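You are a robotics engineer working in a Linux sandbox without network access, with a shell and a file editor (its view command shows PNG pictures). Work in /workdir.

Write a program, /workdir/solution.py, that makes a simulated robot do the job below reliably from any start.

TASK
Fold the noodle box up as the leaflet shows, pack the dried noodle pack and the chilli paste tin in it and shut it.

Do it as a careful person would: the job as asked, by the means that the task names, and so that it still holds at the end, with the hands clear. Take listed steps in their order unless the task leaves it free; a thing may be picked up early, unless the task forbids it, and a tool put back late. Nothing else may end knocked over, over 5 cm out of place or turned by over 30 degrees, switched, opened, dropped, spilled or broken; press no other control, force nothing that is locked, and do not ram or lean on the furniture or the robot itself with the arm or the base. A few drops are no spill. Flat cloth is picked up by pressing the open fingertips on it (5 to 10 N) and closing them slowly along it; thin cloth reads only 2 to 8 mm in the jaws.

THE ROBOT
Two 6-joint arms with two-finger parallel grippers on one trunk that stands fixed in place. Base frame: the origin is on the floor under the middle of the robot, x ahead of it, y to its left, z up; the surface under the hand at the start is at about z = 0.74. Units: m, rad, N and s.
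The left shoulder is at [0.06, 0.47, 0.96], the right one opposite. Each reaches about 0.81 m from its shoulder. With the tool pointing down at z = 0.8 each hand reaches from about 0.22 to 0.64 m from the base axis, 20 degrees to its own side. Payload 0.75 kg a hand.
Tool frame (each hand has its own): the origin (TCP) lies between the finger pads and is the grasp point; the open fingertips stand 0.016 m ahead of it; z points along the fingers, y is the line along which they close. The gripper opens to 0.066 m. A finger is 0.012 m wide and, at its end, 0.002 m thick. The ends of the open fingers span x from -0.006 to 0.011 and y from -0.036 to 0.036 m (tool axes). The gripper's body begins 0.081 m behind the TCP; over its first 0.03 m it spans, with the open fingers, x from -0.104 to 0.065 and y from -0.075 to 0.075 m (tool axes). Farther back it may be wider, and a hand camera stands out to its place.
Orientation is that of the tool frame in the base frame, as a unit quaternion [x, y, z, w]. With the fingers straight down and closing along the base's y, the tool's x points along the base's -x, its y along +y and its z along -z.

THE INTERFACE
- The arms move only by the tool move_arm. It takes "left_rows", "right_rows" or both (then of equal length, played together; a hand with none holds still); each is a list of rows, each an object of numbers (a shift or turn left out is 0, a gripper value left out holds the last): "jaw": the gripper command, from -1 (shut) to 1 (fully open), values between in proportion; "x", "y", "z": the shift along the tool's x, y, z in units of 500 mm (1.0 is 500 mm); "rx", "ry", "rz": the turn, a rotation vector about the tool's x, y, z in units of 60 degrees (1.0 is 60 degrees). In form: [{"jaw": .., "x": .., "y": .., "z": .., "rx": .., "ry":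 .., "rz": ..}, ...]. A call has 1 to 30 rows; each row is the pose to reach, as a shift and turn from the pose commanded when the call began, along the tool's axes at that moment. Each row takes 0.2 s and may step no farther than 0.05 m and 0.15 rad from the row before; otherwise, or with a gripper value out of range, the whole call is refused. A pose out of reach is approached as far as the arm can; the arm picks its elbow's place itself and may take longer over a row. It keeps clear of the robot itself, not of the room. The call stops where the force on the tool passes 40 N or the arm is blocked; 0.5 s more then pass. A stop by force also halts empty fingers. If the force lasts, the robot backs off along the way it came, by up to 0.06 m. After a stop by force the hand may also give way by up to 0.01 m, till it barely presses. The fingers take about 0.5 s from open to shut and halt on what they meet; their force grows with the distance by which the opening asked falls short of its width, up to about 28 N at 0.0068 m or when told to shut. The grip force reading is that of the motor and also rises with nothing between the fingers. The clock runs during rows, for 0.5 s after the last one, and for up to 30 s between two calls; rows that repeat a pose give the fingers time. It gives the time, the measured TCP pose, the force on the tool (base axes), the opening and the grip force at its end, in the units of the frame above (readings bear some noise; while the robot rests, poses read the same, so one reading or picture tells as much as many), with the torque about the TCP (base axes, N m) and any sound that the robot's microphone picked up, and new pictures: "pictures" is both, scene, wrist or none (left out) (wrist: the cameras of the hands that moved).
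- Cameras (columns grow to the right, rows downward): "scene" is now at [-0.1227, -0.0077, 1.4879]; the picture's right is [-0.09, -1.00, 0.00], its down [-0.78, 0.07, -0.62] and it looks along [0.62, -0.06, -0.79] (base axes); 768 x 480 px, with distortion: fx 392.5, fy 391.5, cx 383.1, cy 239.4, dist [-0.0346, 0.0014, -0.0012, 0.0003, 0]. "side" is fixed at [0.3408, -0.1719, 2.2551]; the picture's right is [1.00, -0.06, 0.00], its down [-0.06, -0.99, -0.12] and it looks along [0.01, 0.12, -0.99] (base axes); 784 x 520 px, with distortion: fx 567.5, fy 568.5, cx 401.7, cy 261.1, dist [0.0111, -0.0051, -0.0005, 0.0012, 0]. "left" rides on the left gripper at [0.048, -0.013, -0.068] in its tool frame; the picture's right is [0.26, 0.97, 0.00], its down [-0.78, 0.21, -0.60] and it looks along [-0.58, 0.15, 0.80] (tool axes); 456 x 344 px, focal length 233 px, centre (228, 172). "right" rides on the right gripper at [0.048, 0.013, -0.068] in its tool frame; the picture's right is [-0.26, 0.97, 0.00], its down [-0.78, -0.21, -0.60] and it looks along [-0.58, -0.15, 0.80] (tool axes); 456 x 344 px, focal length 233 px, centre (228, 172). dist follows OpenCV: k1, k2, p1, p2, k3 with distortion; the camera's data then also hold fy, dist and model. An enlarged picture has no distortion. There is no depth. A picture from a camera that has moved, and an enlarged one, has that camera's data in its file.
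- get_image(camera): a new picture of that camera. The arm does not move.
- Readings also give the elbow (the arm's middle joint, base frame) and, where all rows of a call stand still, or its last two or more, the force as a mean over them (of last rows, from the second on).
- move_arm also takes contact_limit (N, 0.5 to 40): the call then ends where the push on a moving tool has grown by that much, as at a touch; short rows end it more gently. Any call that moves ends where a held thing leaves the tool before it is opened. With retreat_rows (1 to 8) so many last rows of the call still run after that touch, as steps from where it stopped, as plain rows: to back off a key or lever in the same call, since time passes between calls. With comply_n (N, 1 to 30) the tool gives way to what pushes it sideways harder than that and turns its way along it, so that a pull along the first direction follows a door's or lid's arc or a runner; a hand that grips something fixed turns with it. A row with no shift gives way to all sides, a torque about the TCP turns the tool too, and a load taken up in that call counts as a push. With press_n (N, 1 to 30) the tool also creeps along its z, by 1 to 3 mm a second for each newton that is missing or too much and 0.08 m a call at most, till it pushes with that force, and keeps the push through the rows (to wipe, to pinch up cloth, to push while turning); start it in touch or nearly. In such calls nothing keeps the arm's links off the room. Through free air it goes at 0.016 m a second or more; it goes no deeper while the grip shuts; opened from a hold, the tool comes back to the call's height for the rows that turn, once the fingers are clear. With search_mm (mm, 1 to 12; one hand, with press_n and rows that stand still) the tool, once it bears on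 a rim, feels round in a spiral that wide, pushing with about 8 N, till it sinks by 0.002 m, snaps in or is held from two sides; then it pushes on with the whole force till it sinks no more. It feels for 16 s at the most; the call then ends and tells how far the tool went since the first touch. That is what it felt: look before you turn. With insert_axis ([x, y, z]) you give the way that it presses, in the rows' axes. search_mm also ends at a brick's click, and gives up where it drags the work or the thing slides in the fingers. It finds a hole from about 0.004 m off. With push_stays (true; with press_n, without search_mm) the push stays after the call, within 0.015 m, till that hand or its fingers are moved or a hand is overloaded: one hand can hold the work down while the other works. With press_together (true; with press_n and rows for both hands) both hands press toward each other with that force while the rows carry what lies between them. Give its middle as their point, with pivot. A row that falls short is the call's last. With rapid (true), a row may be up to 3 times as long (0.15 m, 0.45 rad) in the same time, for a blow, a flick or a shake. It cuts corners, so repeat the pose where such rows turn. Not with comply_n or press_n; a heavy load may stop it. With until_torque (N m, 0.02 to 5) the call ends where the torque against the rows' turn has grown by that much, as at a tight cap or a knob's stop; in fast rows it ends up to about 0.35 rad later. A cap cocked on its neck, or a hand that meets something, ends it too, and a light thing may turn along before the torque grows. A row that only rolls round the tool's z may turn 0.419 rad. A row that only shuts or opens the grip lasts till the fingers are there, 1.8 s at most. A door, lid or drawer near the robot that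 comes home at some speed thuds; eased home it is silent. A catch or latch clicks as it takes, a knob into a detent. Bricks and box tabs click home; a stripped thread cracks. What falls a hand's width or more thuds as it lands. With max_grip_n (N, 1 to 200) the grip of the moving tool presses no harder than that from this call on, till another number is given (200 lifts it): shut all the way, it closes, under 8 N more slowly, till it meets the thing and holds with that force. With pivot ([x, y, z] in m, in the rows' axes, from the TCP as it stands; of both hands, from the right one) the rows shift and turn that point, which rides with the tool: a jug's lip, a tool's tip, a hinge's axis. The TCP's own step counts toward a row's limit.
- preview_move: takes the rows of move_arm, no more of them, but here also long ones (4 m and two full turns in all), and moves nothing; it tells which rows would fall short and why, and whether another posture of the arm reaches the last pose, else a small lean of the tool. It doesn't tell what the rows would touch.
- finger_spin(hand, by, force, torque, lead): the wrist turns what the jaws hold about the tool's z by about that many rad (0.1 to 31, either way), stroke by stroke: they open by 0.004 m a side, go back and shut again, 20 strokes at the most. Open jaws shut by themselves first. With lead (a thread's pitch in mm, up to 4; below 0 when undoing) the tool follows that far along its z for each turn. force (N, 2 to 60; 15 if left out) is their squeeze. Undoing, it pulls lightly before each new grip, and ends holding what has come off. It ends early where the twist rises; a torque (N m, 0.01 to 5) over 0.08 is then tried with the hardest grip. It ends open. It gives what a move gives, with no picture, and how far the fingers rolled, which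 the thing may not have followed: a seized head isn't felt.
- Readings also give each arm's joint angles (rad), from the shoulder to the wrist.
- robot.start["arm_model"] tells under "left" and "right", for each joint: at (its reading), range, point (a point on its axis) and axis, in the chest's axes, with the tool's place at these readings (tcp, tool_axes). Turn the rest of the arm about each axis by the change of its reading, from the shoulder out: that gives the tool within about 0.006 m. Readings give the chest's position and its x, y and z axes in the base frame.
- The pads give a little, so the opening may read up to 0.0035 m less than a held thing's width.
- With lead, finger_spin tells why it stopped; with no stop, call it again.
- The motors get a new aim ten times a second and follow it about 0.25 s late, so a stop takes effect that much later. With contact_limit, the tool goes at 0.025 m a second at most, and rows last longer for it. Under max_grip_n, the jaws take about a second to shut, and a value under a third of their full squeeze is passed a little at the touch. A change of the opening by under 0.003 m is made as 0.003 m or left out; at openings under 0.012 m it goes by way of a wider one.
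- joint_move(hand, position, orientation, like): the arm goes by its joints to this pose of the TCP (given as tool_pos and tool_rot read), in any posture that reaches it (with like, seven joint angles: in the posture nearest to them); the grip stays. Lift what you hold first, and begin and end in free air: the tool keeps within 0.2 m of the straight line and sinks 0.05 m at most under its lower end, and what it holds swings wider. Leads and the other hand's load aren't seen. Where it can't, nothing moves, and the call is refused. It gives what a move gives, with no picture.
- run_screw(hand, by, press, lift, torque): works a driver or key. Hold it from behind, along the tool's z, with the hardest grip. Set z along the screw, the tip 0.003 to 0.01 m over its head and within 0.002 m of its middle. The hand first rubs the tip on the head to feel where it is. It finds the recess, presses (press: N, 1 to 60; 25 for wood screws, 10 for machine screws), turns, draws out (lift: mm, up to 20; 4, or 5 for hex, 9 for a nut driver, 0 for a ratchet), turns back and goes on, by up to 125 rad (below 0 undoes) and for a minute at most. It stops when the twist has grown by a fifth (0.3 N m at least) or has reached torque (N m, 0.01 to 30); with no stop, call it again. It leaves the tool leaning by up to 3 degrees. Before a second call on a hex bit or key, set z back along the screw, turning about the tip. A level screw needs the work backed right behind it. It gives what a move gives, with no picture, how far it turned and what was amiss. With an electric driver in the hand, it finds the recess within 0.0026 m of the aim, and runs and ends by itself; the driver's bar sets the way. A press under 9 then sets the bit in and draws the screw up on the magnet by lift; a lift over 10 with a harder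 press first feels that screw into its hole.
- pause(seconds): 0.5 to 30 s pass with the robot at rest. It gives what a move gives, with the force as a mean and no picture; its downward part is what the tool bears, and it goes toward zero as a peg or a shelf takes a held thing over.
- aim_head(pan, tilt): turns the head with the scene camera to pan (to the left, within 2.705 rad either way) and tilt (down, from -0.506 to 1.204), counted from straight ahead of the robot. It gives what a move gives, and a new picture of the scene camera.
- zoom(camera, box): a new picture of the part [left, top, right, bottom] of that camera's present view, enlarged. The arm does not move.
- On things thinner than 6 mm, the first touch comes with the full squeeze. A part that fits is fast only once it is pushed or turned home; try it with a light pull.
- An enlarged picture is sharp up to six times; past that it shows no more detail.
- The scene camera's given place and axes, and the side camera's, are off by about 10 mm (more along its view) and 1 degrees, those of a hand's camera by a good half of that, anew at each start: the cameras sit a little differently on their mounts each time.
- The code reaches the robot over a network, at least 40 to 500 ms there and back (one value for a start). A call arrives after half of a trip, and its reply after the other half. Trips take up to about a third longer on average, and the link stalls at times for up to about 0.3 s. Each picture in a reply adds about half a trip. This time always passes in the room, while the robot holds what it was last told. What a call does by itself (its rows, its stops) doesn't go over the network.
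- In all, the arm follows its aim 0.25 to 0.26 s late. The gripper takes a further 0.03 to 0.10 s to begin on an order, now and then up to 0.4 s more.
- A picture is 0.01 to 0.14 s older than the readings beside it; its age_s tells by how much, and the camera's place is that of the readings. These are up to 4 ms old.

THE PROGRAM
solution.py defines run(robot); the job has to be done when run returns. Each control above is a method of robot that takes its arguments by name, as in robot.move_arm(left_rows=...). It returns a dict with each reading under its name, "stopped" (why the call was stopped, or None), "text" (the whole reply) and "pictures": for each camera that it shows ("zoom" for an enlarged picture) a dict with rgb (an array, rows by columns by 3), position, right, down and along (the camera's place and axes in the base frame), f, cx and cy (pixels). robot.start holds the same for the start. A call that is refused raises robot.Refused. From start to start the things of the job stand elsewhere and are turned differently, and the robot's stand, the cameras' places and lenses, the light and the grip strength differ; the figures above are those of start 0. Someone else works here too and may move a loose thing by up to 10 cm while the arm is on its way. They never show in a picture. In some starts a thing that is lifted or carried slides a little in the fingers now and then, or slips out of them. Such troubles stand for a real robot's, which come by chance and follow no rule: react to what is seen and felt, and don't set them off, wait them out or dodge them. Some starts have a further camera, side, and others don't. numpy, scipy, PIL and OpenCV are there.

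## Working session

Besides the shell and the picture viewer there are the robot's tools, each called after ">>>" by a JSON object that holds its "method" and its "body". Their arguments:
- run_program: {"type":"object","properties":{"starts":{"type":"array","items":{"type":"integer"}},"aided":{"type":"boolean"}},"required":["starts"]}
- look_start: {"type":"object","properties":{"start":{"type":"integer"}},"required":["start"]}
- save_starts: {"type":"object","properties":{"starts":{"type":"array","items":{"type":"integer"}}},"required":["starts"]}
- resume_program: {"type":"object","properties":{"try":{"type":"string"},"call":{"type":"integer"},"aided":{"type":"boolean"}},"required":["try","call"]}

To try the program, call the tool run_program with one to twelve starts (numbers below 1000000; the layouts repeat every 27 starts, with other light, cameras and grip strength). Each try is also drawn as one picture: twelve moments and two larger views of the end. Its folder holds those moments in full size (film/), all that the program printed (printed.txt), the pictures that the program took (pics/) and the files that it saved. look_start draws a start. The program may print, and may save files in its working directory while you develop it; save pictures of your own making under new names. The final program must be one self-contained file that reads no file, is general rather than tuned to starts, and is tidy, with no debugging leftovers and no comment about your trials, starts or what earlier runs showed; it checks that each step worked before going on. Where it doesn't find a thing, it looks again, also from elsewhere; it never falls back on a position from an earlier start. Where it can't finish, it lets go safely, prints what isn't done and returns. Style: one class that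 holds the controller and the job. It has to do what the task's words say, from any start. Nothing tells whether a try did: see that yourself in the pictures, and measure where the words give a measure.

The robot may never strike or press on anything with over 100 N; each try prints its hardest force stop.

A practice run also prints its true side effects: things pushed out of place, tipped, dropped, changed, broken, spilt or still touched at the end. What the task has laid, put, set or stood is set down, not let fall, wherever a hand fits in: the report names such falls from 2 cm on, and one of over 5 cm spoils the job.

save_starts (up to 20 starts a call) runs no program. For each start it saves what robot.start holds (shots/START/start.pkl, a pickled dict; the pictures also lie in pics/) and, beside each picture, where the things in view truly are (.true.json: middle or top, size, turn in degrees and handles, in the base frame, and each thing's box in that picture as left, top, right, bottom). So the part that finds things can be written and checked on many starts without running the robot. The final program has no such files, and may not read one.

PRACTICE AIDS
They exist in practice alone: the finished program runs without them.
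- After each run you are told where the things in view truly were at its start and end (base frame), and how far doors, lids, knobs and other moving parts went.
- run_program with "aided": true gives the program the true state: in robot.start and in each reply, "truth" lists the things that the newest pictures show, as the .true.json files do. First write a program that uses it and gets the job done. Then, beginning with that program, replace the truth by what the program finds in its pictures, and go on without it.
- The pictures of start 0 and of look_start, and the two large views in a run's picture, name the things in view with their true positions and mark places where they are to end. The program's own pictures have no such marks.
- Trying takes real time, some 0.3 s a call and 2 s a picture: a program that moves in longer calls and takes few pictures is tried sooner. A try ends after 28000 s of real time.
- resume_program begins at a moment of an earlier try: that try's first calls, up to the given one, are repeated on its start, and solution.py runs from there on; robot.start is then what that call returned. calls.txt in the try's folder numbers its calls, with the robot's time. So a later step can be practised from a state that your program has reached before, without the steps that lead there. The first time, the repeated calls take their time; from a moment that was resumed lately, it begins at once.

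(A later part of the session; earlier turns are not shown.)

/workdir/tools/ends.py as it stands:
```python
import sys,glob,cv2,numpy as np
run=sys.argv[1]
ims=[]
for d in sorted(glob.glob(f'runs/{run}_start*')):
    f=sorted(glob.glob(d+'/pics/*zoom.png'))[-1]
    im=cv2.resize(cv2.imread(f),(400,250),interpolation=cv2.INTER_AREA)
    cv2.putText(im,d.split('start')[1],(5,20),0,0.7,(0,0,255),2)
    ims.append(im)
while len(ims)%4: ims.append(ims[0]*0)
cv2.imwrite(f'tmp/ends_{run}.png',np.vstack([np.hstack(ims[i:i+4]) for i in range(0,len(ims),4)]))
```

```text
truly, at the start (base frame, m): noodle box middle [0.449, -0.014, 0.741], turned -177.0 degrees; dried noodle pack middle [0.525, 0.363, 0.749], turned -138.0 degrees; noodle box inside top [0.449, -0.016, 0.742], turned -177.0 degrees; chilli paste tin middle [0.473, -0.365, 0.748], turned 9.0 degrees; noodle box inner wall middle [0.441, 0.148, 0.741], turned to -0.0 degrees (shut 90.0, open 0.0); noodle box wall top middle [0.443, 0.113, 0.741], turned to -0.0 degrees (shut 90.0, open 0.0); noodle box front wall middle [0.444, 0.078, 0.741], turned to -0.0 degrees (shut 90.0, open 0.0); noodle box right front ear middle [0.323, 0.066, 0.741], turned to -0.0 degrees (shut 90.0, open 0.0); noodle box lid middle [0.458, -0.198, 0.741], turned to 0.0 degrees (shut 90.0, open 0.0); noodle box right back ear middle [0.324, -0.095, 0.741], turned to 0.0 degrees (shut 90.0, open 0.0); noodle box back wall middle [0.454, -0.107, 0.741], turned to -0.0 degrees (shut 90.0, open 0.0); noodle box lid tongue middle [0.462, -0.268, 0.741], turned to 0.0 degrees (shut 90.0, open 0.0); noodle box right side middle [0.327, -0.02, 0.741], turned to -0.0 degrees (shut 90.0, open 0.0); noodle box left front ear middle [0.566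, 0.079, 0.741], turned to -0.0 degrees (shut 90.0, open 0.0); noodle box left back ear middle [0.581, -0.082, 0.741], turned to 0.0 degrees (shut 90.0, open 0.0); noodle box left side middle [0.571, -0.008, 0.741], turned to 0.0 degrees (shut 90.0, open 0.0)
truly, at the end (base frame, m): noodle box middle [0.413, 0.021, 0.741], turned 179.0 degrees; dried noodle pack middle [0.409, -0.013, 0.751], turned 179.0 degrees; noodle box inside top [0.413, 0.018, 0.742], turned 179.0 degrees; chilli paste tin middle [0.391, 0.047, 0.75], turned -97.0 degrees; noodle box wall top middle [0.414, 0.079, 0.803], turned to 89.8 degrees (shut 90.0, open 0.0); noodle box lid tongue middle [0.414, 0.078, 0.793], turned to 81.8 degrees (shut 90.0, open 0.0); noodle box right front ear middle [0.35, 0.08, 0.772], turned to 91.1 degrees (shut 90.0, open 0.0); noodle box front wall middle [0.414, 0.082, 0.772], turned to 89.1 degrees (shut 90.0, open 0.0); noodle box inner wall middle [0.414, 0.075, 0.772], turned to 91.4 degrees (shut 90.0, open 0.0); noodle box left front ear middle [0.478, 0.077, 0.772], turned to 91.2 degrees (shut 90.0, open 0.0); noodle box right back ear middle [0.336, -0.036, 0.779], turned to 90.7 degrees (shut 90.0, open 0.0)
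truly, parts that move: noodle box inner wall turns from 90 (shut) to 0 (open) degrees: -0 at the start, -0.1 to 98.9 on the way, 91.4 at the end; noodle box wall top turns from 90 (shut) to 0 (open) degrees: -0 at the start, -0 to 102.3 on the way, 89.8 at the end; noodle box front wall turns from 90 (shut) to 0 (open) degrees: -0 at the start, -0.1 to 90.4 on the way, 89.1 at the end; noodle box right front ear turns from 90 (shut) to 0 (open) degrees: -0 at the start, -5.9 to 148.9 on the way, 91.1 at the end; noodle box lid turns from 90 (shut) to 0 (open) degrees: 0 at the start, -0.1 to 89.7 on the way, 89.7 at the end; noodle box right back ear turns from 90 (shut) to 0 (open) degrees: 0 at the start, 0 to 146.1 on the way, 90.7 at the end; noodle box back wall turns from 90 (shut) to 0 (open) degrees: -0 at the start, -0.7 to 90.6 on the way, 90.4 at the end; noodle box lid tongue turns from 90 (shut) to 0 (open) degrees: 0 at the start, 0 to 115.4 on the way, 81.8 at the end
The box is folded, packed and shut.

start 260: the program ran to its end; ended at 841 s after 370 calls; force stops 0; side effects: none; picture: runs/090_start260/film.png
truly, at the start (base frame, m): noodle box middle [0.35, 0.146, 0.741], turned -164.0 degrees; dried noodle pack middle [0.437, 0.378, 0.749], turned -57.0 degrees; noodle box inside top [0.351, 0.143, 0.742], turned -164.0 degrees; chilli paste tin middle [0.345, -0.393, 0.748], turned -145.0 degrees; noodle box front wall middle [0.324, 0.235, 0.741], turned to -0.0 degrees (shut 90.0, open 0.0); noodle box wall top middle [0.314, 0.268, 0.741], turned to -0.0 degrees (shut 90.0, open 0.0); noodle box left front ear middle [0.442, 0.263, 0.741], turned to -0.0 degrees (shut 90.0, open 0.0); noodle box inner wall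 middle [0.304, 0.301, 0.741], turned to -0.0 degrees (shut 90.0, open 0.0); noodle box right back ear middle [0.247, 0.038, 0.741], turned to 0.0 degrees (shut 90.0, open 0.0); noodle box left side middle [0.467, 0.181, 0.741], turned to 0.0 degrees (shut 90.0, open 0.0); noodle box lid middle [0.402, -0.03, 0.741], turned to 0.0 degrees (shut 90.0, open 0.0); noodle box back wall middle [0.376, 0.056, 0.741], turned to -0.0 degrees (shut 90.0, open 0.0); noodle box right front ear middle [0.209, 0.194, 0.741], turned to -0.0 degrees (shut 90.0, open 0.0); noodle box right side middle [0.233, 0.112, 0.741], turned to 0.0 degrees (shut 90.0, open 0.0); noodle box lid tongue middle [0.422, -0.098, 0.741], turned to 0.0 degrees (shut 90.0, open 0.0); noodle box left back ear middle [0.495, 0.111, 0.741], turned to 0.0 degrees (shut 90.0, open 0.0)
truly, at the end (base frame, m): noodle box middle [0.41, 0.019, 0.741], turned 178.0 degrees; dried noodle pack middle [0.41, -0.013, 0.751], turned 179.0 degrees; chilli paste tin middle [0.386, 0.046, 0.75], turned 109.0 degrees; noodle box wall top middle [0.411, 0.077, 0.803], turned to 89.1 degrees (shut 90.0, open 0.0); noodle box lid tongue middle [0.411, 0.077, 0.793], turned to 81.9 degrees (shut 90.0, open 0.0); noodle box right front ear middle [0.347, 0.079, 0.772], turned to 91.8 degrees (shut 90.0, open 0.0); noodle box front wall middle [0.411, 0.081, 0.772], turned to 89.1 degrees (shut 90.0, open 0.0); noodle box inner wall middle [0.411, 0.074, 0.773], turned to 92.1 degrees (shut 90.0, open 0.0); noodle box left front ear middle [0.475, 0.076, 0.772], turned to 90.1 degrees (shut 90.0, open 0.0)
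truly, parts that move: noodle box front wall turns from 90 (shut) to 0 (open) degrees: -0 at the start, -0.1 to 90.4 on the way, 89.1 at the end; noodle box wall top turns from 90 (shut) to 0 (open) degrees: -0 at the start, -0 to 101.7 on the way, 89.1 at the end; noodle box left front ear turns from 90 (shut) to 0 (open) degrees: -0 at the start, -15.8 to 149.6 on the way, 90.1 at the end; noodle box inner wall turns from 90 (shut) to 0 (open) degrees: -0 at the start, -0 to 105.7 on the way, 92.1 at the end; noodle box right back ear turns from 90 (shut) to 0 (open) degrees: 0 at the start, 0 to 145 on the way, 91.9 at the end; noodle box left side turns from 90 (shut) to 0 (open) degrees: 0 at the start, 0 to 148.7 on the way, 88.9 at the end; noodle box lid turns from 90 (shut) to 0 (open) degrees: 0 at the start, -0.2 to 89.6 on the way, 89.6 at the end; noodle box back wall turns from 90 (shut) to 0 (open) degrees: -0 at the start, -0.6 to 90.6 on the way, 90.4 at the end
The box is folded, packed and shut.

start 261: the program ran to its end; ended at 797 s after 346 calls; force stops 0; side effects: none; picture: runs/090_start261/film.png
truly, at the start (base frame, m): noodle box middle [0.447, 0.017, 0.741], turned -170.0 degrees; dried noodle pack middle [0.453, 0.313, 0.749], turned -78.0 degrees; noodle box inside top [0.448, 0.015, 0.742], turned -170.0 degrees; chilli paste tin middle [0.535, -0.357, 0.748], turned 83.0 degrees; noodle box lid middle [0.478, -0.164, 0.741], turned to 0.0 degrees (shut 90.0, open 0.0); noodle box right back ear middle [0.333, -0.078, 0.741], turned to 0.0 degrees (shut 90.0, open 0.0); noodle box lid tongue middle [0.49, -0.234, 0.741], turned to 0.0 degrees (shut 90.0, open 0.0); noodle box inner wall middle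 [0.42, 0.177, 0.741], turned to -0.0 degrees (shut 90.0, open 0.0); noodle box wall top middle [0.426, 0.143, 0.741], turned to -0.0 degrees (shut 90.0, open 0.0); noodle box back wall middle [0.463, -0.075, 0.741], turned to -0.0 degrees (shut 90.0, open 0.0); noodle box front wall middle [0.432, 0.108, 0.741], turned to -0.0 degrees (shut 90.0, open 0.0); noodle box right front ear middle [0.313, 0.082, 0.741], turned to -0.0 degrees (shut 90.0, open 0.0); noodle box right side middle [0.327, -0.003, 0.741], turned to 0.0 degrees (shut 90.0, open 0.0); noodle box left front ear middle [0.552, 0.123, 0.741], turned to -0.0 degrees (shut 90.0, open 0.0); noodle box left back ear middle [0.587, -0.035, 0.741], turned to 0.0 degrees (shut 90.0, open 0.0); noodle box left side middle [0.568, 0.038, 0.741], turned to 0.0 degrees (shut 90.0, open 0.0)
truly, at the end (base frame, m): noodle box middle [0.415, 0.018, 0.741], turned 179.0 degrees; dried noodle pack middle [0.414, -0.016, 0.751], turned 179.0 degrees; noodle box inside top [0.415, 0.015, 0.742], turned 179.0 degrees; chilli paste tin middle [0.393, 0.043, 0.75], turned 8.0 degrees; noodle box wall top middle [0.416, 0.076, 0.803], turned to 89.8 degrees (shut 90.0, open 0.0); noodle box lid tongue middle [0.416, 0.076, 0.793], turned to 81.7 degrees (shut 90.0, open 0.0); noodle box right front ear middle [0.351, 0.077, 0.772], turned to 90.2 degrees (shut 90.0, open 0.0); noodle box front wall middle [0.416, 0.08, 0.772], turned to 89.1 degrees (shut 90.0, open 0.0); noodle box inner wall middle [0.415, 0.072, 0.772], turned to 91.4 degrees (shut 90.0, open 0.0); noodle box left front ear middle [0.48, 0.076, 0.772], turned to 90.3 degrees (shut 90.0, open 0.0); noodle box right back ear middle [0.339, -0.04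, 0.779], turned to 90.0 degrees (shut 90.0, open 0.0)
truly, parts that move: noodle box lid turns from 90 (shut) to 0 (open) degrees: 0 at the start, -0.1 to 89.8 on the way, 89.8 at the end; noodle box right back ear turns from 90 (shut) to 0 (open) degrees: 0 at the start, -0.5 to 142.8 on the way, 90 at the end; noodle box lid tongue turns from 90 (shut) to 0 (open) degrees: 0 at the start, 0 to 116 on the way, 81.7 at the end; noodle box inner wall turns from 90 (shut) to 0 (open) degrees: -0 at the start, -0 to 100.5 on the way, 91.4 at the end; noodle box wall top turns from 90 (shut) to 0 (open) degrees: -0 at the start, -0 to 101.8 on the way, 89.8 at the end; noodle box back wall turns from 90 (shut) to 0 (open) degrees: -0 at the start, -0.9 to 90.5 on the way, 90.4 at the end; noodle box front wall turns from 90 (shut) to 0 (open) degrees: -0 at the start, -0.1 to 90.4 on the way, 89.1 at the end; noodle box right front ear turns from 90 (shut) to 0 (open) degrees: -0 at the start, -6.4 to 149.1 on the way, 90.2 at the end
The box is folded, packed and shut.

start 262: the program ran to its end; ended at 870 s after 332 calls; force stops 0; side effects: none; picture: runs/090_start262/film.png
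truly, at the start (base frame, m): noodle box middle [0.406, 0.007, 0.741], turned 165.0 degrees; dried noodle pack middle [0.49, 0.358, 0.749], turned 123.0 degrees; noodle box inside top [0.405, 0.004, 0.742], turned 165.0 degrees; chilli paste tin middle [0.467, -0.406, 0.748], turned -108.0 degrees; noodle box inner wall middle [0.448, 0.163, 0.741], turned to -0.0 degrees (shut 90.0, open 0.0); noodle box right front ear middle [0.311, 0.122, 0.741], turned to -0.0 degrees (shut 90.0, open 0.0); noodle box wall top middle [0.439, 0.13, 0.741], turned to -0.0 degrees (shut 90.0, open 0.0); noodle box front wall middle [0.43, 0.096, 0.741], turned to -0.0 degrees (shut 90.0, open 0.0); noodle box back wall middle [0.382, -0.083, 0.741], turned to -0.0 degrees (shut 90.0, open 0.0); noodle box lid middle [0.359, -0.171, 0.741], turned to 0.0 degrees (shut 90.0, open 0.0); noodle box right back ear middle [0.262, -0.032, 0.741], turned to 0.0 degrees (shut 90.0, open 0.0); noodle box lid tongue middle [0.34, -0.239, 0.741], turned to 0.0 degrees (shut 90.0, open 0.0); noodle box right side middle [0.288, 0.039, 0.741], turned to 0.0 degrees (shut 90.0, open 0.0); noodle box left back ear middle [0.511, -0.099, 0.741], turned to 0.0 degrees (shut 90.0, open 0.0); noodle box left front ear middle [0.546, 0.059, 0.741], turned to -0.0 degrees (shut 90.0, open 0.0); noodle box left side middle [0.524, -0.025, 0.741], turned to 0.0 degrees (shut 90.0, open 0.0)
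truly, at the end (base frame, m): noodle box middle [0.405, 0.019, 0.741], turned 178.0 degrees; dried noodle pack middle [0.406, -0.012, 0.751], turned -2.0 degrees; noodle box inside top [0.405, 0.016, 0.742], turned 178.0 degrees; chilli paste tin middle [0.382, 0.046, 0.75], turned 146.0 degrees; noodle box wall top middle [0.407, 0.077, 0.803], turned to 90.8 degrees (shut 90.0, open 0.0); noodle box lid tongue middle [0.407, 0.077, 0.793], turned to 81.6 degrees (shut 90.0, open 0.0); noodle box right front ear middle [0.343, 0.079, 0.772], turned to 91.7 degrees (shut 90.0, open 0.0); noodle box front wall middle [0.407, 0.081, 0.772], turned to 89.2 degrees (shut 90.0, open 0.0); noodle box inner wall middle [0.407, 0.073, 0.772], turned to 90.4 degrees (shut 90.0, open 0.0); noodle box left front ear middle [0.471, 0.075, 0.772], turned to 91.2 degrees (shut 90.0, open 0.0)
truly, parts that move: noodle box inner wall turns from 90 (shut) to 0 (open) degrees: -0 at the start, -0.1 to 101.3 on the way, 90.4 at the end; noodle box right front ear turns from 90 (shut) to 0 (open) degrees: -0 at the start, -9.4 to 149.3 on the way, 91.7 at the end; noodle box wall top turns from 90 (shut) to 0 (open) degrees: -0 at the start, -0 to 102.2 on the way, 90.8 at the end; noodle box front wall turns from 90 (shut) to 0 (open) degrees: -0 at the start, -0.1 to 90.4 on the way, 89.2 at the end; noodle box back wall turns from 90 (shut) to 0 (open) degrees: -0 at the start, -0.6 to 90.6 on the way, 90.4 at the end; noodle box lid turns from 90 (shut) to 0 (open) degrees: 0 at the start, -0.1 to 89.8 on the way, 89.8 at the end; noodle box right back ear turns from 90 (shut) to 0 (open) degrees: 0 at the start, -0.3 to 141.8 on the way, 89.9 at the end; noodle box lid tongue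 turns from 90 (shut) to 0 (open) degrees: 0 at the start, 0 to 115.2 on the way, 81.6 at the end
The box is folded, packed and shut.

start 263: the program ran to its end; ended at 866 s after 365 calls; force stops 0; side effects: none; picture: runs/090_start263/film.png
truly, at the start (base frame, m): noodle box middle [0.443, 0.11, 0.741], turned 158.0 degrees; dried noodle pack middle [0.518, 0.465, 0.749], turned 162.0 degrees; noodle box inside top [0.442, 0.108, 0.742], turned 158.0 degrees; chilli paste tin middle [0.445, -0.302, 0.748], turned -138.0 degrees; noodle box right front ear middle [0.362, 0.236, 0.741], turned to -0.0 degrees (shut 90.0, open 0.0); noodle box lid middle [0.374, -0.061, 0.741], turned to 0.0 degrees (shut 90.0, open 0.0); noodle box right side middle [0.33, 0.156, 0.741], turned to 0.0 degrees (shut 90.0, open 0.0); noodle box lid tongue middle [0.348, -0.126, 0.741], turned to 0.0 degrees (shut 90.0, open 0.0); noodle box right back ear middle [0.295, 0.089, 0.741], turned to 0.0 degrees (shut 90.0, open 0.0); noodle box back wall middle [0.408, 0.023, 0.741], turned to -0.0 degrees (shut 90.0, open 0.0); noodle box front wall middle [0.478, 0.196, 0.741], turned to -0.0 degrees (shut 90.0, open 0.0); noodle box wall top middle [0.491, 0.228, 0.741], turned to -0.0 degrees (shut 90.0, open 0.0); noodle box inner wall middle [0.504, 0.26, 0.741], turned to -0.0 degrees (shut 90.0, open 0.0); noodle box left back ear middle [0.535, -0.007, 0.741], turned to 0.0 degrees (shut 90.0, open 0.0); noodle box left front ear middle [0.588, 0.145, 0.741], turned to -0.0 degrees (shut 90.0, open 0.0); noodle box left side middle [0.556, 0.065, 0.741], turned to 0.0 degrees (shut 90.0, open 0.0)
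truly, at the end (base frame, m): noodle box middle [0.414, 0.025, 0.741], turned 179.0 degrees; dried noodle pack middle [0.416, -0.008, 0.751], turned 0.0 degrees; noodle box inside top [0.414, 0.022, 0.742], turned 179.0 degrees; chilli paste tin middle [0.392, 0.051, 0.75], turned 101.0 degrees; noodle box wall top middle [0.415, 0.083, 0.803], turned to 91.0 degrees (shut 90.0, open 0.0); noodle box lid tongue middle [0.415, 0.083, 0.793], turned to 81.5 degrees (shut 90.0, open 0.0); noodle box right front ear middle [0.351, 0.085, 0.772], turned to 89.6 degrees (shut 90.0, open 0.0); noodle box front wall middle [0.415, 0.087, 0.772], turned to 89.4 degrees (shut 90.0, open 0.0); noodle box inner wall middle [0.415, 0.079, 0.772], turned to 90.3 degrees (shut 90.0, open 0.0); noodle box left front ear middle [0.479, 0.083, 0.772], turned to 89.6 degrees (shut 90.0, open 0.0)
truly, parts that move: noodle box right front ear turns from 90 (shut) to 0 (open) degrees: -0 at the start, -8.8 to 149.3 on the way, 89.6 at the end; noodle box lid turns from 90 (shut) to 0 (open) degrees: 0 at the start, -0.4 to 89.9 on the way, 89.9 at the end; noodle box right side turns from 90 (shut) to 0 (open) degrees: 0 at the start, 0 to 145.4 on the way, 89.1 at the end; noodle box lid tongue turns from 90 (shut) to 0 (open) degrees: 0 at the start, 0 to 115.9 on the way, 81.5 at the end; noodle box right back ear turns from 90 (shut) to 0 (open) degrees: 0 at the start, 0 to 145.8 on the way, 89.5 at the end; noodle box back wall turns from 90 (shut) to 0 (open) degrees: -0 at the start, -1 to 90.5 on the way, 90.1 at the end; noodle box front wall turns from 90 (shut) to 0 (open) degrees: -0 at the start, -0.1 to 90.4 on the way, 89.4 at the end; noodle box wall top turns from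 90 (shut) to 0 (open) degrees: -0 at the start, -0 to 102 on the way, 91 at the end
The box is folded, packed and shut.

start 264: the program ran to its end; ended at 788 s after 348 calls; force stops 0; side effects: none; picture: runs/090_start264/film.png
truly, at the start (base frame, m): noodle box middle [0.478, 0.015, 0.741], turned 175.0 degrees; dried noodle pack middle [0.516, 0.361, 0.749], turned -13.0 degrees; noodle box inside top [0.477, 0.012, 0.742], turned 175.0 degrees; chilli paste tin middle [0.478, -0.355, 0.748], turned -119.0 degrees; noodle box right front ear middle [0.364, 0.112, 0.741], turned to -0.0 degrees (shut 90.0, open 0.0); noodle box lid middle [0.46, -0.168, 0.741], turned to 0.0 degrees (shut 90.0, open 0.0); noodle box inner wall middle [0.493, 0.176, 0.741], turned to -0.0 degrees (shut 90.0, open 0.0); noodle box wall top middle [0.489, 0.142, 0.741], turned to -0.0 degrees (shut 90.0, open 0.0); noodle box front wall middle [0.486, 0.107, 0.741], turned to -0.0 degrees (shut 90.0, open 0.0); noodle box lid tongue middle [0.454, -0.239, 0.741], turned to 0.0 degrees (shut 90.0, open 0.0); noodle box back wall middle [0.469, -0.078, 0.741], turned to -0.0 degrees (shut 90.0, open 0.0); noodle box right back ear middle [0.342, -0.047, 0.741], turned to 0.0 degrees (shut 90.0, open 0.0); noodle box right side middle [0.356, 0.027, 0.741], turned to 0.0 degrees (shut 90.0, open 0.0); noodle box left back ear middle [0.599, -0.071, 0.741], turned to 0.0 degrees (shut 90.0, open 0.0); noodle box left front ear middle [0.607, 0.09, 0.741], turned to -0.0 degrees (shut 90.0, open 0.0); noodle box left side middle [0.599, 0.004, 0.741], turned to 0.0 degrees (shut 90.0, open 0.0)
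truly, at the end (base frame, m): noodle box middle [0.416, 0.022, 0.741], turned 179.0 degrees; dried noodle pack middle [0.414, -0.01, 0.751], turned 180.0 degrees; noodle box inside top [0.416, 0.019, 0.742], turned 179.0 degrees; noodle box wall top middle [0.416, 0.08, 0.803], turned to 91.1 degrees (shut 90.0, open 0.0); noodle box lid tongue middle [0.416, 0.08, 0.793], turned to 81.6 degrees (shut 90.0, open 0.0); noodle box right front ear middle [0.352, 0.082, 0.772], turned to 89.6 degrees (shut 90.0, open 0.0); noodle box front wall middle [0.416, 0.084, 0.772], turned to 89.2 degrees (shut 90.0, open 0.0); noodle box inner wall middle [0.416, 0.076, 0.772], turned to 90.1 degrees (shut 90.0, open 0.0); noodle box left front ear middle [0.48, 0.08, 0.772], turned to 89.5 degrees (shut 90.0, open 0.0)
truly, parts that move: noodle box right front ear turns from 90 (shut) to 0 (open) degrees: -0 at the start, -7.9 to 149.1 on the way, 89.6 at the end; noodle box lid turns from 90 (shut) to 0 (open) degrees: 0 at the start, -0.1 to 89.9 on the way, 89.9 at the end; noodle box inner wall turns from 90 (shut) to 0 (open) degrees: -0 at the start, -0.1 to 103.6 on the way, 90.1 at the end; noodle box wall top turns from 90 (shut) to 0 (open) degrees: -0 at the start, -0 to 102.3 on the way, 91.1 at the end; noodle box front wall turns from 90 (shut) to 0 (open) degrees: -0 at the start, -0.1 to 90.4 on the way, 89.2 at the end; noodle box lid tongue turns from 90 (shut) to 0 (open) degrees: 0 at the start, 0 to 114.4 on the way, 81.6 at the end; noodle box back wall turns from 90 (shut) to 0 (open) degrees: -0 at the start, -0.9 to 90.5 on the way, 90.3 at the end; noodle box right back ear turns from 90 (shut) to 0 (open) degrees: 0 at the start, -0.7 to 143.5 on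 the way, 89.9 at the end
The box is folded, packed and shut.
```

```bash
cd /workdir && python3 tools/ends.py 090; for s in 255 264; do echo $s $(ls runs/090_start$s/pics | grep png | tail -14 | tr '\n' ' '); done; for s in 253 254 258; do echo $s $(ls runs/090_start$s/pics | grep -E "(left|right).png" | tail -n +27 | tr '\n' ' '); done
```

```text
255 352_scene.png 353_scene.png 354_scene.png 355_zoom.png 357_right.png 360_right.png 365_right.png 369_zoom.png 370_scene.png 372_zoom.png 377_zoom.png 382_zoom.png 389_zoom.png 390_zoom.png
264 355_scene.png 356_scene.png 357_scene.png 358_zoom.png 360_right.png 363_right.png 368_right.png 372_zoom.png 373_scene.png 375_zoom.png 380_zoom.png 385_zoom.png 392_zoom.png 393_zoom.png
253 094_right.png 097_right.png 106_right.png 110_right.png 122_right.png 126_right.png 131_right.png 357_left.png 360_left.png 364_left.png 375_right.png 378_right.png 383_right.png
254 093_right.png 096_right.png 105_right.png 109_right.png 114_right.png 357_left.png 360_left.png 365_left.png 376_right.png 379_right.png 391_right.png 394_right.png 399_right.png
258 091_right.png 094_right.png 102_left.png 106_left.png 122_right.png 125_right.png 130_right.png 356_left.png 358_left.png 361_left.png 366_left.png 378_right.png 381_right.png 386_right.png
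```

>>> {"method": "run_program", "body": {"starts": [265,266,267,269,322]}}

```text
start 265: the program ran to its end; ended at 825 s after 354 calls; force stops 0; side effects: none; picture: runs/091_start265/film.png
truly, at the start (base frame, m): noodle box middle [0.35, 0.145, 0.741], turned -28.0 degrees; dried noodle pack middle [0.299, 0.369, 0.749], turned -98.0 degrees; noodle box inside top [0.352, 0.148, 0.742], turned -28.0 degrees; chilli paste tin middle [0.358, -0.347, 0.748], turned -77.0 degrees; noodle box lid middle [0.437, 0.308, 0.741], turned to 0.0 degrees (shut 90.0, open 0.0); noodle box inner wall middle [0.274, 0.003, 0.741], turned to -0.0 degrees (shut 90.0, open 0.0); noodle box back wall middle [0.394, 0.228, 0.741], turned to -0.0 degrees (shut 90.0, open 0.0); noodle box right front ear middle [0.417, 0.012, 0.741], turned to -0.0 degrees (shut 90.0, open 0.0); noodle box wall top middle [0.29, 0.033, 0.741], turned to -0.0 degrees (shut 90.0, open 0.0); noodle box lid tongue middle [0.47, 0.37, 0.741], turned to 0.0 degrees (shut 90.0, open 0.0); noodle box front wall middle [0.307, 0.064, 0.741], turned to -0.0 degrees (shut 90.0, open 0.0); noodle box left back ear middle [0.272, 0.272, 0.741], turned to 0.0 degrees (shut 90.0, open 0.0); noodle box right side middle [0.458, 0.088, 0.741], turned to 0.0 degrees (shut 90.0, open 0.0); noodle box left side middle [0.243, 0.203, 0.741], turned to 0.0 degrees (shut 90.0, open 0.0); noodle box right back ear middle [0.499, 0.151, 0.741], turned to 0.0 degrees (shut 90.0, open 0.0); noodle box left front ear middle [0.202, 0.127, 0.741], turned to -0.0 degrees (shut 90.0, open 0.0)
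truly, at the end (base frame, m): noodle box middle [0.416, -0.017, 0.741], turned 3.0 degrees; dried noodle pack middle [0.413, 0.015, 0.751], turned -178.0 degrees; chilli paste tin middle [0.392, -0.045, 0.75], turned -14.0 degrees; noodle box wall top middle [0.419, -0.075, 0.803], turned to 91.3 degrees (shut 90.0, open 0.0); noodle box left front ear middle [0.355, -0.079, 0.772], turned to 89.8 degrees (shut 90.0, open 0.0); noodle box lid tongue middle [0.419, -0.075, 0.793], turned to 81.6 degrees (shut 90.0, open 0.0); noodle box front wall middle [0.419, -0.079, 0.772], turned to 89.2 degrees (shut 90.0, open 0.0); noodle box inner wall middle [0.419, -0.071, 0.772], turned to 89.9 degrees (shut 90.0, open 0.0); noodle box left back ear middle [0.338, 0.038, 0.779], turned to 89.9 degrees (shut 90.0, open 0.0); noodle box back wall middle [0.413, 0.044, 0.773], turned to 90.3 degrees (shut 90.0, open 0.0)
truly, parts that move: noodle box lid turns from 90 (shut) to 0 (open) degrees: 0 at the start, -0.1 to 89.9 on the way, 89.9 at the end; noodle box inner wall turns from 90 (shut) to 0 (open) degrees: -0 at the start, -0 to 104.5 on the way, 89.9 at the end; noodle box back wall turns from 90 (shut) to 0 (open) degrees: -0 at the start, -0.6 to 90.6 on the way, 90.3 at the end; noodle box right front ear turns from 90 (shut) to 0 (open) degrees: -0 at the start, -14.6 to 149.9 on the way, 89.9 at the end; noodle box wall top turns from 90 (shut) to 0 (open) degrees: -0 at the start, -0.5 to 102.1 on the way, 91.3 at the end; noodle box lid tongue turns from 90 (shut) to 0 (open) degrees: 0 at the start, 0 to 115.5 on the way, 81.6 at the end; noodle box front wall turns from 90 (shut) to 0 (open) degrees: -0 at the start, -0.1 to 90.4 on the way, 89.2 at the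 end; noodle box left back ear turns from 90 (shut) to 0 (open) degrees: 0 at the start, 0 to 148.4 on the way, 89.9 at the end
The box is folded, packed and shut.

start 266: the program ran to its end; ended at 819 s after 364 calls; force stops 0; side effects: none; picture: runs/091_start266/film.png
truly, at the start (base frame, m): noodle box middle [0.397, 0.004, 0.741], turned 155.0 degrees; dried noodle pack middle [0.367, 0.331, 0.749], turned 38.0 degrees; noodle box inside top [0.395, 0.002, 0.742], turned 155.0 degrees; chilli paste tin middle [0.418, -0.346, 0.748], turned 53.0 degrees; noodle box inner wall middle [0.466, 0.151, 0.741], turned to -0.0 degrees (shut 90.0, open 0.0); noodle box wall top middle [0.451, 0.119, 0.741], turned to -0.0 degrees (shut 90.0, open 0.0); noodle box right front ear middle [0.323, 0.134, 0.741], turned to -0.0 degrees (shut 90.0, open 0.0); noodle box front wall middle [0.436, 0.088, 0.741], turned to -0.0 degrees (shut 90.0, open 0.0); noodle box lid middle [0.318, -0.162, 0.741], turned to 0.0 degrees (shut 90.0, open 0.0); noodle box back wall middle [0.357, -0.08, 0.741], turned to -0.0 degrees (shut 90.0, open 0.0); noodle box right side middle [0.286, 0.056, 0.741], turned to 0.0 degrees (shut 90.0, open 0.0); noodle box lid tongue middle [0.288, -0.226, 0.741], turned to 0.0 degrees (shut 90.0, open 0.0); noodle box right back ear middle [0.248, -0.009, 0.741], turned to 0.0 degrees (shut 90.0, open 0.0); noodle box left front ear middle [0.543, 0.03, 0.741], turned to -0.0 degrees (shut 90.0, open 0.0); noodle box left back ear middle [0.481, -0.119, 0.741], turned to 0.0 degrees (shut 90.0, open 0.0); noodle box left side middle [0.507, -0.048, 0.741], turned to 0.0 degrees (shut 90.0, open 0.0)
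truly, at the end (base frame, m): noodle box middle [0.41, 0.025, 0.741], turned 178.0 degrees; dried noodle pack middle [0.412, -0.007, 0.751], turned 178.0 degrees; noodle box inside top [0.41, 0.022, 0.742], turned 178.0 degrees; chilli paste tin middle [0.389, 0.051, 0.75], turned -54.0 degrees; noodle box wall top middle [0.412, 0.082, 0.803], turned to 91.0 degrees (shut 90.0, open 0.0); noodle box lid tongue middle [0.412, 0.082, 0.793], turned to 81.6 degrees (shut 90.0, open 0.0); noodle box right front ear middle [0.348, 0.085, 0.772], turned to 89.9 degrees (shut 90.0, open 0.0); noodle box front wall middle [0.412, 0.086, 0.772], turned to 89.2 degrees (shut 90.0, open 0.0); noodle box inner wall middle [0.412, 0.079, 0.772], turned to 90.2 degrees (shut 90.0, open 0.0); noodle box left front ear middle [0.476, 0.082, 0.772], turned to 89.8 degrees (shut 90.0, open 0.0)
truly, parts that move: noodle box inner wall turns from 90 (shut) to 0 (open) degrees: -0 at the start, -0 to 98.3 on the way, 90.2 at the end; noodle box wall top turns from 90 (shut) to 0 (open) degrees: -0 at the start, -0 to 102 on the way, 91 at the end; noodle box right front ear turns from 90 (shut) to 0 (open) degrees: -0 at the start, -9.9 to 149.5 on the way, 89.9 at the end; noodle box front wall turns from 90 (shut) to 0 (open) degrees: -0 at the start, -0.1 to 90.5 on the way, 89.2 at the end; noodle box lid turns from 90 (shut) to 0 (open) degrees: 0 at the start, -0.1 to 89.9 on the way, 89.9 at the end; noodle box back wall turns from 90 (shut) to 0 (open) degrees: -0 at the start, -0.6 to 90.5 on the way, 90.3 at the end; noodle box right side turns from 90 (shut) to 0 (open) degrees: 0 at the start, 0 to 145.9 on the way, 89.1 at the end; noodle box lid tongue turns from 90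 (shut) to 0 (open) degrees: 0 at the start, 0 to 115.4 on the way, 81.6 at the end
The box is folded, packed and shut.

start 267: the program ran to its end; ended at 842 s after 366 calls; force stops 0; side effects: none; picture: runs/091_start267/film.png
truly, at the start (base frame, m): noodle box middle [0.428, -0.071, 0.741], turned 169.0 degrees; dried noodle pack middle [0.372, 0.369, 0.749], turned -28.0 degrees; noodle box inside top [0.427, -0.074, 0.742], turned 169.0 degrees; chilli paste tin middle [0.507, -0.313, 0.748], turned 72.0 degrees; noodle box back wall middle [0.41, -0.163, 0.741], turned to -0.0 degrees (shut 90.0, open 0.0); noodle box lid middle [0.393, -0.252, 0.741], turned to 0.0 degrees (shut 90.0, open 0.0); noodle box right back ear middle [0.287, -0.12, 0.741], turned to 0.0 degrees (shut 90.0, open 0.0); noodle box right front ear middle [0.325, 0.037, 0.741], turned to -0.0 degrees (shut 90.0, open 0.0); noodle box lid tongue middle [0.379, -0.321, 0.741], turned to 0.0 degrees (shut 90.0, open 0.0); noodle box right side middle [0.308, -0.048, 0.741], turned to 0.0 degrees (shut 90.0, open 0.0); noodle box left back ear middle [0.54, -0.17, 0.741], turned to 0.0 degrees (shut 90.0, open 0.0); noodle box inner wall middle [0.459, 0.087, 0.741], turned to -0.0 degrees (shut 90.0, open 0.0); noodle box wall top middle [0.452, 0.054, 0.741], turned to -0.0 degrees (shut 90.0, open 0.0); noodle box front wall middle [0.446, 0.019, 0.741], turned to -0.0 degrees (shut 90.0, open 0.0); noodle box left side middle [0.548, -0.095, 0.741], turned to 0.0 degrees (shut 90.0, open 0.0); noodle box left front ear middle [0.564, -0.01, 0.741], turned to -0.0 degrees (shut 90.0, open 0.0)
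truly, at the end (base frame, m): noodle box middle [0.405, 0.023, 0.741], turned 179.0 degrees; dried noodle pack middle [0.406, -0.01, 0.751], turned 179.0 degrees; noodle box inside top [0.405, 0.02, 0.742], turned 179.0 degrees; chilli paste tin middle [0.382, 0.049, 0.75], turned -34.0 degrees; noodle box wall top middle [0.406, 0.081, 0.803], turned to 91.0 degrees (shut 90.0, open 0.0); noodle box lid tongue middle [0.406, 0.08, 0.793], turned to 81.7 degrees (shut 90.0, open 0.0); noodle box right front ear middle [0.342, 0.083, 0.772], turned to 90.1 degrees (shut 90.0, open 0.0); noodle box front wall middle [0.406, 0.084, 0.772], turned to 89.1 degrees (shut 90.0, open 0.0); noodle box inner wall middle [0.406, 0.077, 0.772], turned to 90.2 degrees (shut 90.0, open 0.0); noodle box left front ear middle [0.47, 0.08, 0.772], turned to 90.1 degrees (shut 90.0, open 0.0)
truly, parts that move: noodle box back wall turns from 90 (shut) to 0 (open) degrees: -0 at the start, -0.6 to 90.5 on the way, 90.4 at the end; noodle box lid turns from 90 (shut) to 0 (open) degrees: 0 at the start, 0 to 89.8 on the way, 89.8 at the end; noodle box right back ear turns from 90 (shut) to 0 (open) degrees: 0 at the start, -0.1 to 144.6 on the way, 90 at the end; noodle box right front ear turns from 90 (shut) to 0 (open) degrees: -0 at the start, -7.3 to 149 on the way, 90.1 at the end; noodle box lid tongue turns from 90 (shut) to 0 (open) degrees: 0 at the start, 0 to 114.5 on the way, 81.7 at the end; noodle box right side turns from 90 (shut) to 0 (open) degrees: 0 at the start, 0 to 144.6 on the way, 89.1 at the end; noodle box left back ear turns from 90 (shut) to 0 (open) degrees: 0 at the start, -5 to 150.5 on the way, 90 at the end; noodle box inner wall turns from 90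 (shut) to 0 (open) degrees: -0 at the start, -0 to 96.3 on the way, 90.2 at the end
The box is folded, packed and shut.

start 269: the program ran to its end; ended at 827 s after 348 calls; force stops 0; side effects: none; picture: runs/091_start269/film.png
truly, at the start (base frame, m): noodle box middle [0.449, 0.093, 0.741], turned -3.0 degrees; dried noodle pack middle [0.44, 0.448, 0.749], turned 81.0 degrees; noodle box inside top [0.449, 0.096, 0.742], turned -3.0 degrees; chilli paste tin middle [0.441, -0.31, 0.748], turned -152.0 degrees; noodle box left front ear middle [0.323, 0.015, 0.741], turned to -0.0 degrees (shut 90.0, open 0.0); noodle box inner wall middle [0.44, -0.068, 0.741], turned to -0.0 degrees (shut 90.0, open 0.0); noodle box wall top middle [0.442, -0.034, 0.741], turned to -0.0 degrees (shut 90.0, open 0.0); noodle box front wall middle [0.444, 0.001, 0.741], turned to -0.0 degrees (shut 90.0, open 0.0); noodle box left side middle [0.327, 0.101, 0.741], turned to 0.0 degrees (shut 90.0, open 0.0); noodle box left back ear middle [0.325, 0.176, 0.741], turned to 0.0 degrees (shut 90.0, open 0.0); noodle box right front ear middle [0.566, 0.0, 0.741], turned to -0.0 degrees (shut 90.0, open 0.0); noodle box back wall middle [0.455, 0.187, 0.741], turned to -0.0 degrees (shut 90.0, open 0.0); noodle box lid middle [0.46, 0.277, 0.741], turned to 0.0 degrees (shut 90.0, open 0.0); noodle box right side middle [0.571, 0.086, 0.741], turned to 0.0 degrees (shut 90.0, open 0.0); noodle box lid tongue middle [0.464, 0.348, 0.741], turned to 0.0 degrees (shut 90.0, open 0.0); noodle box right back ear middle [0.582, 0.161, 0.741], turned to 0.0 degrees (shut 90.0, open 0.0)
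truly, at the end (base frame, m): noodle box middle [0.41, -0.022, 0.741], turned 1.0 degrees; dried noodle pack middle [0.405, 0.009, 0.751], turned 1.0 degrees; noodle box inside top [0.41, -0.02, 0.742], turned 1.0 degrees; chilli paste tin middle [0.385, -0.049, 0.75], turned -91.0 degrees; noodle box wall top middle [0.411, -0.08, 0.803], turned to 90.4 degrees (shut 90.0, open 0.0); noodle box lid tongue middle [0.411, -0.08, 0.793], turned to 81.6 degrees (shut 90.0, open 0.0); noodle box left front ear middle [0.347, -0.082, 0.772], turned to 91.3 degrees (shut 90.0, open 0.0); noodle box front wall middle [0.411, -0.084, 0.772], turned to 89.2 degrees (shut 90.0, open 0.0); noodle box inner wall middle [0.411, -0.077, 0.772], turned to 90.7 degrees (shut 90.0, open 0.0); noodle box right front ear middle [0.475, -0.079, 0.772], turned to 91.3 degrees (shut 90.0, open 0.0)
truly, parts that move: noodle box left front ear turns from 90 (shut) to 0 (open) degrees: -0 at the start, -7.4 to 148.8 on the way, 91.3 at the end; noodle box inner wall turns from 90 (shut) to 0 (open) degrees: -0 at the start, -0 to 98.5 on the way, 90.7 at the end; noodle box wall top turns from 90 (shut) to 0 (open) degrees: -0 at the start, -0.4 to 101.7 on the way, 90.4 at the end; noodle box front wall turns from 90 (shut) to 0 (open) degrees: -0 at the start, -0.1 to 90.6 on the way, 89.2 at the end; noodle box left side turns from 90 (shut) to 0 (open) degrees: 0 at the start, 0 to 144.6 on the way, 89 at the end; noodle box left back ear turns from 90 (shut) to 0 (open) degrees: 0 at the start, -0.6 to 142.2 on the way, 89.9 at the end; noodle box right front ear turns from 90 (shut) to 0 (open) degrees: -0 at the start, -12.3 to 149.8 on the way, 91.3 at the end; noodle box back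 wall turns from 90 (shut) to 0 (open) degrees: -0 at the start, -0.6 to 90.6 on the way, 90.3 at the end
The box is folded, packed and shut.

start 322: the program ran to its end; ended at 934 s after 360 calls; force stops 0; side effects: none; picture: runs/091_start322/film.png
truly, at the start (base frame, m): noodle box middle [0.381, 0.05, 0.741], turned -159.0 degrees; dried noodle pack middle [0.229, 0.396, 0.749], turned -84.0 degrees; noodle box inside top [0.382, 0.048, 0.742], turned -159.0 degrees; chilli paste tin middle [0.366, -0.386, 0.748], turned -46.0 degrees; noodle box front wall middle [0.347, 0.136, 0.741], turned to -0.0 degrees (shut 90.0, open 0.0); noodle box wall top middle [0.335, 0.169, 0.741], turned to -0.0 degrees (shut 90.0, open 0.0); noodle box inner wall middle [0.322, 0.201, 0.741], turned to -0.0 degrees (shut 90.0, open 0.0); noodle box left front ear middle [0.463, 0.175, 0.741], turned to -0.0 degrees (shut 90.0, open 0.0); noodle box left side middle [0.495, 0.095, 0.741], turned to 0.0 degrees (shut 90.0, open 0.0); noodle box right front ear middle [0.236, 0.087, 0.741], turned to -0.0 degrees (shut 90.0, open 0.0); noodle box right side middle [0.267, 0.006, 0.741], turned to 0.0 degrees (shut 90.0, open 0.0); noodle box left back ear middle [0.528, 0.027, 0.741], turned to 0.0 degrees (shut 90.0, open 0.0); noodle box back wall middle [0.415, -0.037, 0.741], turned to -0.0 degrees (shut 90.0, open 0.0); noodle box right back ear middle [0.288, -0.066, 0.741], turned to 0.0 degrees (shut 90.0, open 0.0); noodle box lid middle [0.448, -0.121, 0.741], turned to 0.0 degrees (shut 90.0, open 0.0); leaflet middle [0.712, 0.074, 0.873], turned -85.0 degrees
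truly, at the end (base frame, m): noodle box middle [0.406, 0.024, 0.741], turned 179.0 degrees; dried noodle pack middle [0.406, -0.01, 0.751], turned 179.0 degrees; noodle box inside top [0.406, 0.021, 0.742], turned 179.0 degrees; chilli paste tin middle [0.383, 0.05, 0.75], turned -152.0 degrees; noodle box wall top middle [0.407, 0.082, 0.803], turned to 90.3 degrees (shut 90.0, open 0.0); noodle box lid tongue middle [0.407, 0.081, 0.793], turned to 81.7 degrees (shut 90.0, open 0.0); noodle box right front ear middle [0.343, 0.083, 0.772], turned to 90.9 degrees (shut 90.0, open 0.0); noodle box front wall middle [0.407, 0.085, 0.772], turned to 89.2 degrees (shut 90.0, open 0.0); noodle box inner wall middle [0.407, 0.078, 0.772], turned to 90.9 degrees (shut 90.0, open 0.0); noodle box left front ear middle [0.471, 0.081, 0.772], turned to 90.6 degrees (shut 90.0, open 0.0)
truly, parts that move: noodle box front wall turns from 90 (shut) to 0 (open) degrees: -0 at the start, -0.1 to 90.4 on the way, 89.2 at the end; noodle box wall top turns from 90 (shut) to 0 (open) degrees: -0 at the start, -0 to 101.8 on the way, 90.3 at the end; noodle box inner wall turns from 90 (shut) to 0 (open) degrees: -0 at the start, -0.1 to 99.8 on the way, 90.9 at the end; noodle box left front ear turns from 90 (shut) to 0 (open) degrees: -0 at the start, -12.5 to 149.1 on the way, 90.6 at the end; noodle box left side turns from 90 (shut) to 0 (open) degrees: 0 at the start, 0 to 147.2 on the way, 89 at the end; noodle box right front ear turns from 90 (shut) to 0 (open) degrees: -0 at the start, -9.8 to 149.8 on the way, 90.9 at the end; noodle box right side turns from 90 (shut) to 0 (open) degrees: 0 at the start, 0 to 145.8 on the way, 89 at the end; noodle box left back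 ear turns from 90 (shut) to 0 (open) degrees: 0 at the start, -5.8 to 148.1 on the way, 89.9 at the end
The box is folded, packed and shut.
```

```bash
cd /workdir && python3 tools/ends.py 091 >/dev/null; python3 - <<'E'
import cv2,numpy as np
def t(s,n):
    im=cv2.resize(cv2.imread(f'runs/090_start{s}/pics/{n}.png'),(400,270)); cv2.putText(im,f'{s}/{n}',(4,18),0,0.6,(0,0,255),2); return im
a=np.hstack([t(255,'369_zoom'),t(264,'372_zoom'),t(253,'106_right'),t(253,'110_right')])
b=np.hstack([t(254,'376_right'),t(254,'379_right'),t(258,'102_left'),t(258,'106_left')])
cv2.imwrite('tmp/chk_090.png',np.vstack([a,b]))
e=[cv2.imread(f'tmp/ends_{r}.png') for r in ('090','091')]
w=max(i.shape[1] for i in e); e=[np.pad(i,((0,0),(0,w-i.shape[1]),(0,0))) for i in e]
cv2.imwrite('tmp/ends_both.png',cv2.resize(np.vstack(e),None,fx=0.85,fy=0.85,interpolation=cv2.INTER_AREA))
E
cmp solution.py dev/solution_089.py && cmp solution.py runs/091_start322/solution.py && echo "final in place"; grep -nE "open\(|pickle|truth|import |^class |^def run" solution.py; grep -n "#" solution.py | grep -iE "start [0-9]|trial|run [0-9]|debug|todo"; awk 'length>130' solution.py | wc -l; ls runs/090_start258/pics | awk -F_ '$1>=106 && $1<=122' | grep png | tr '\n' ' '
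```

```text
final in place
2:import re
3:from contextlib import suppress
4:from types import SimpleNamespace
6:import cv2
7:import numpy as np
8:from scipy.ndimage import map_coordinates
9:from scipy.optimize import least_squares
10:from scipy.spatial.transform import Rotation
448:class NoodleBoxJob:
1620:def run(robot):
0
106_left.png 117_zoom.png 118_zoom.png 119_scene.png 120_scene.png 122_right.png 
```

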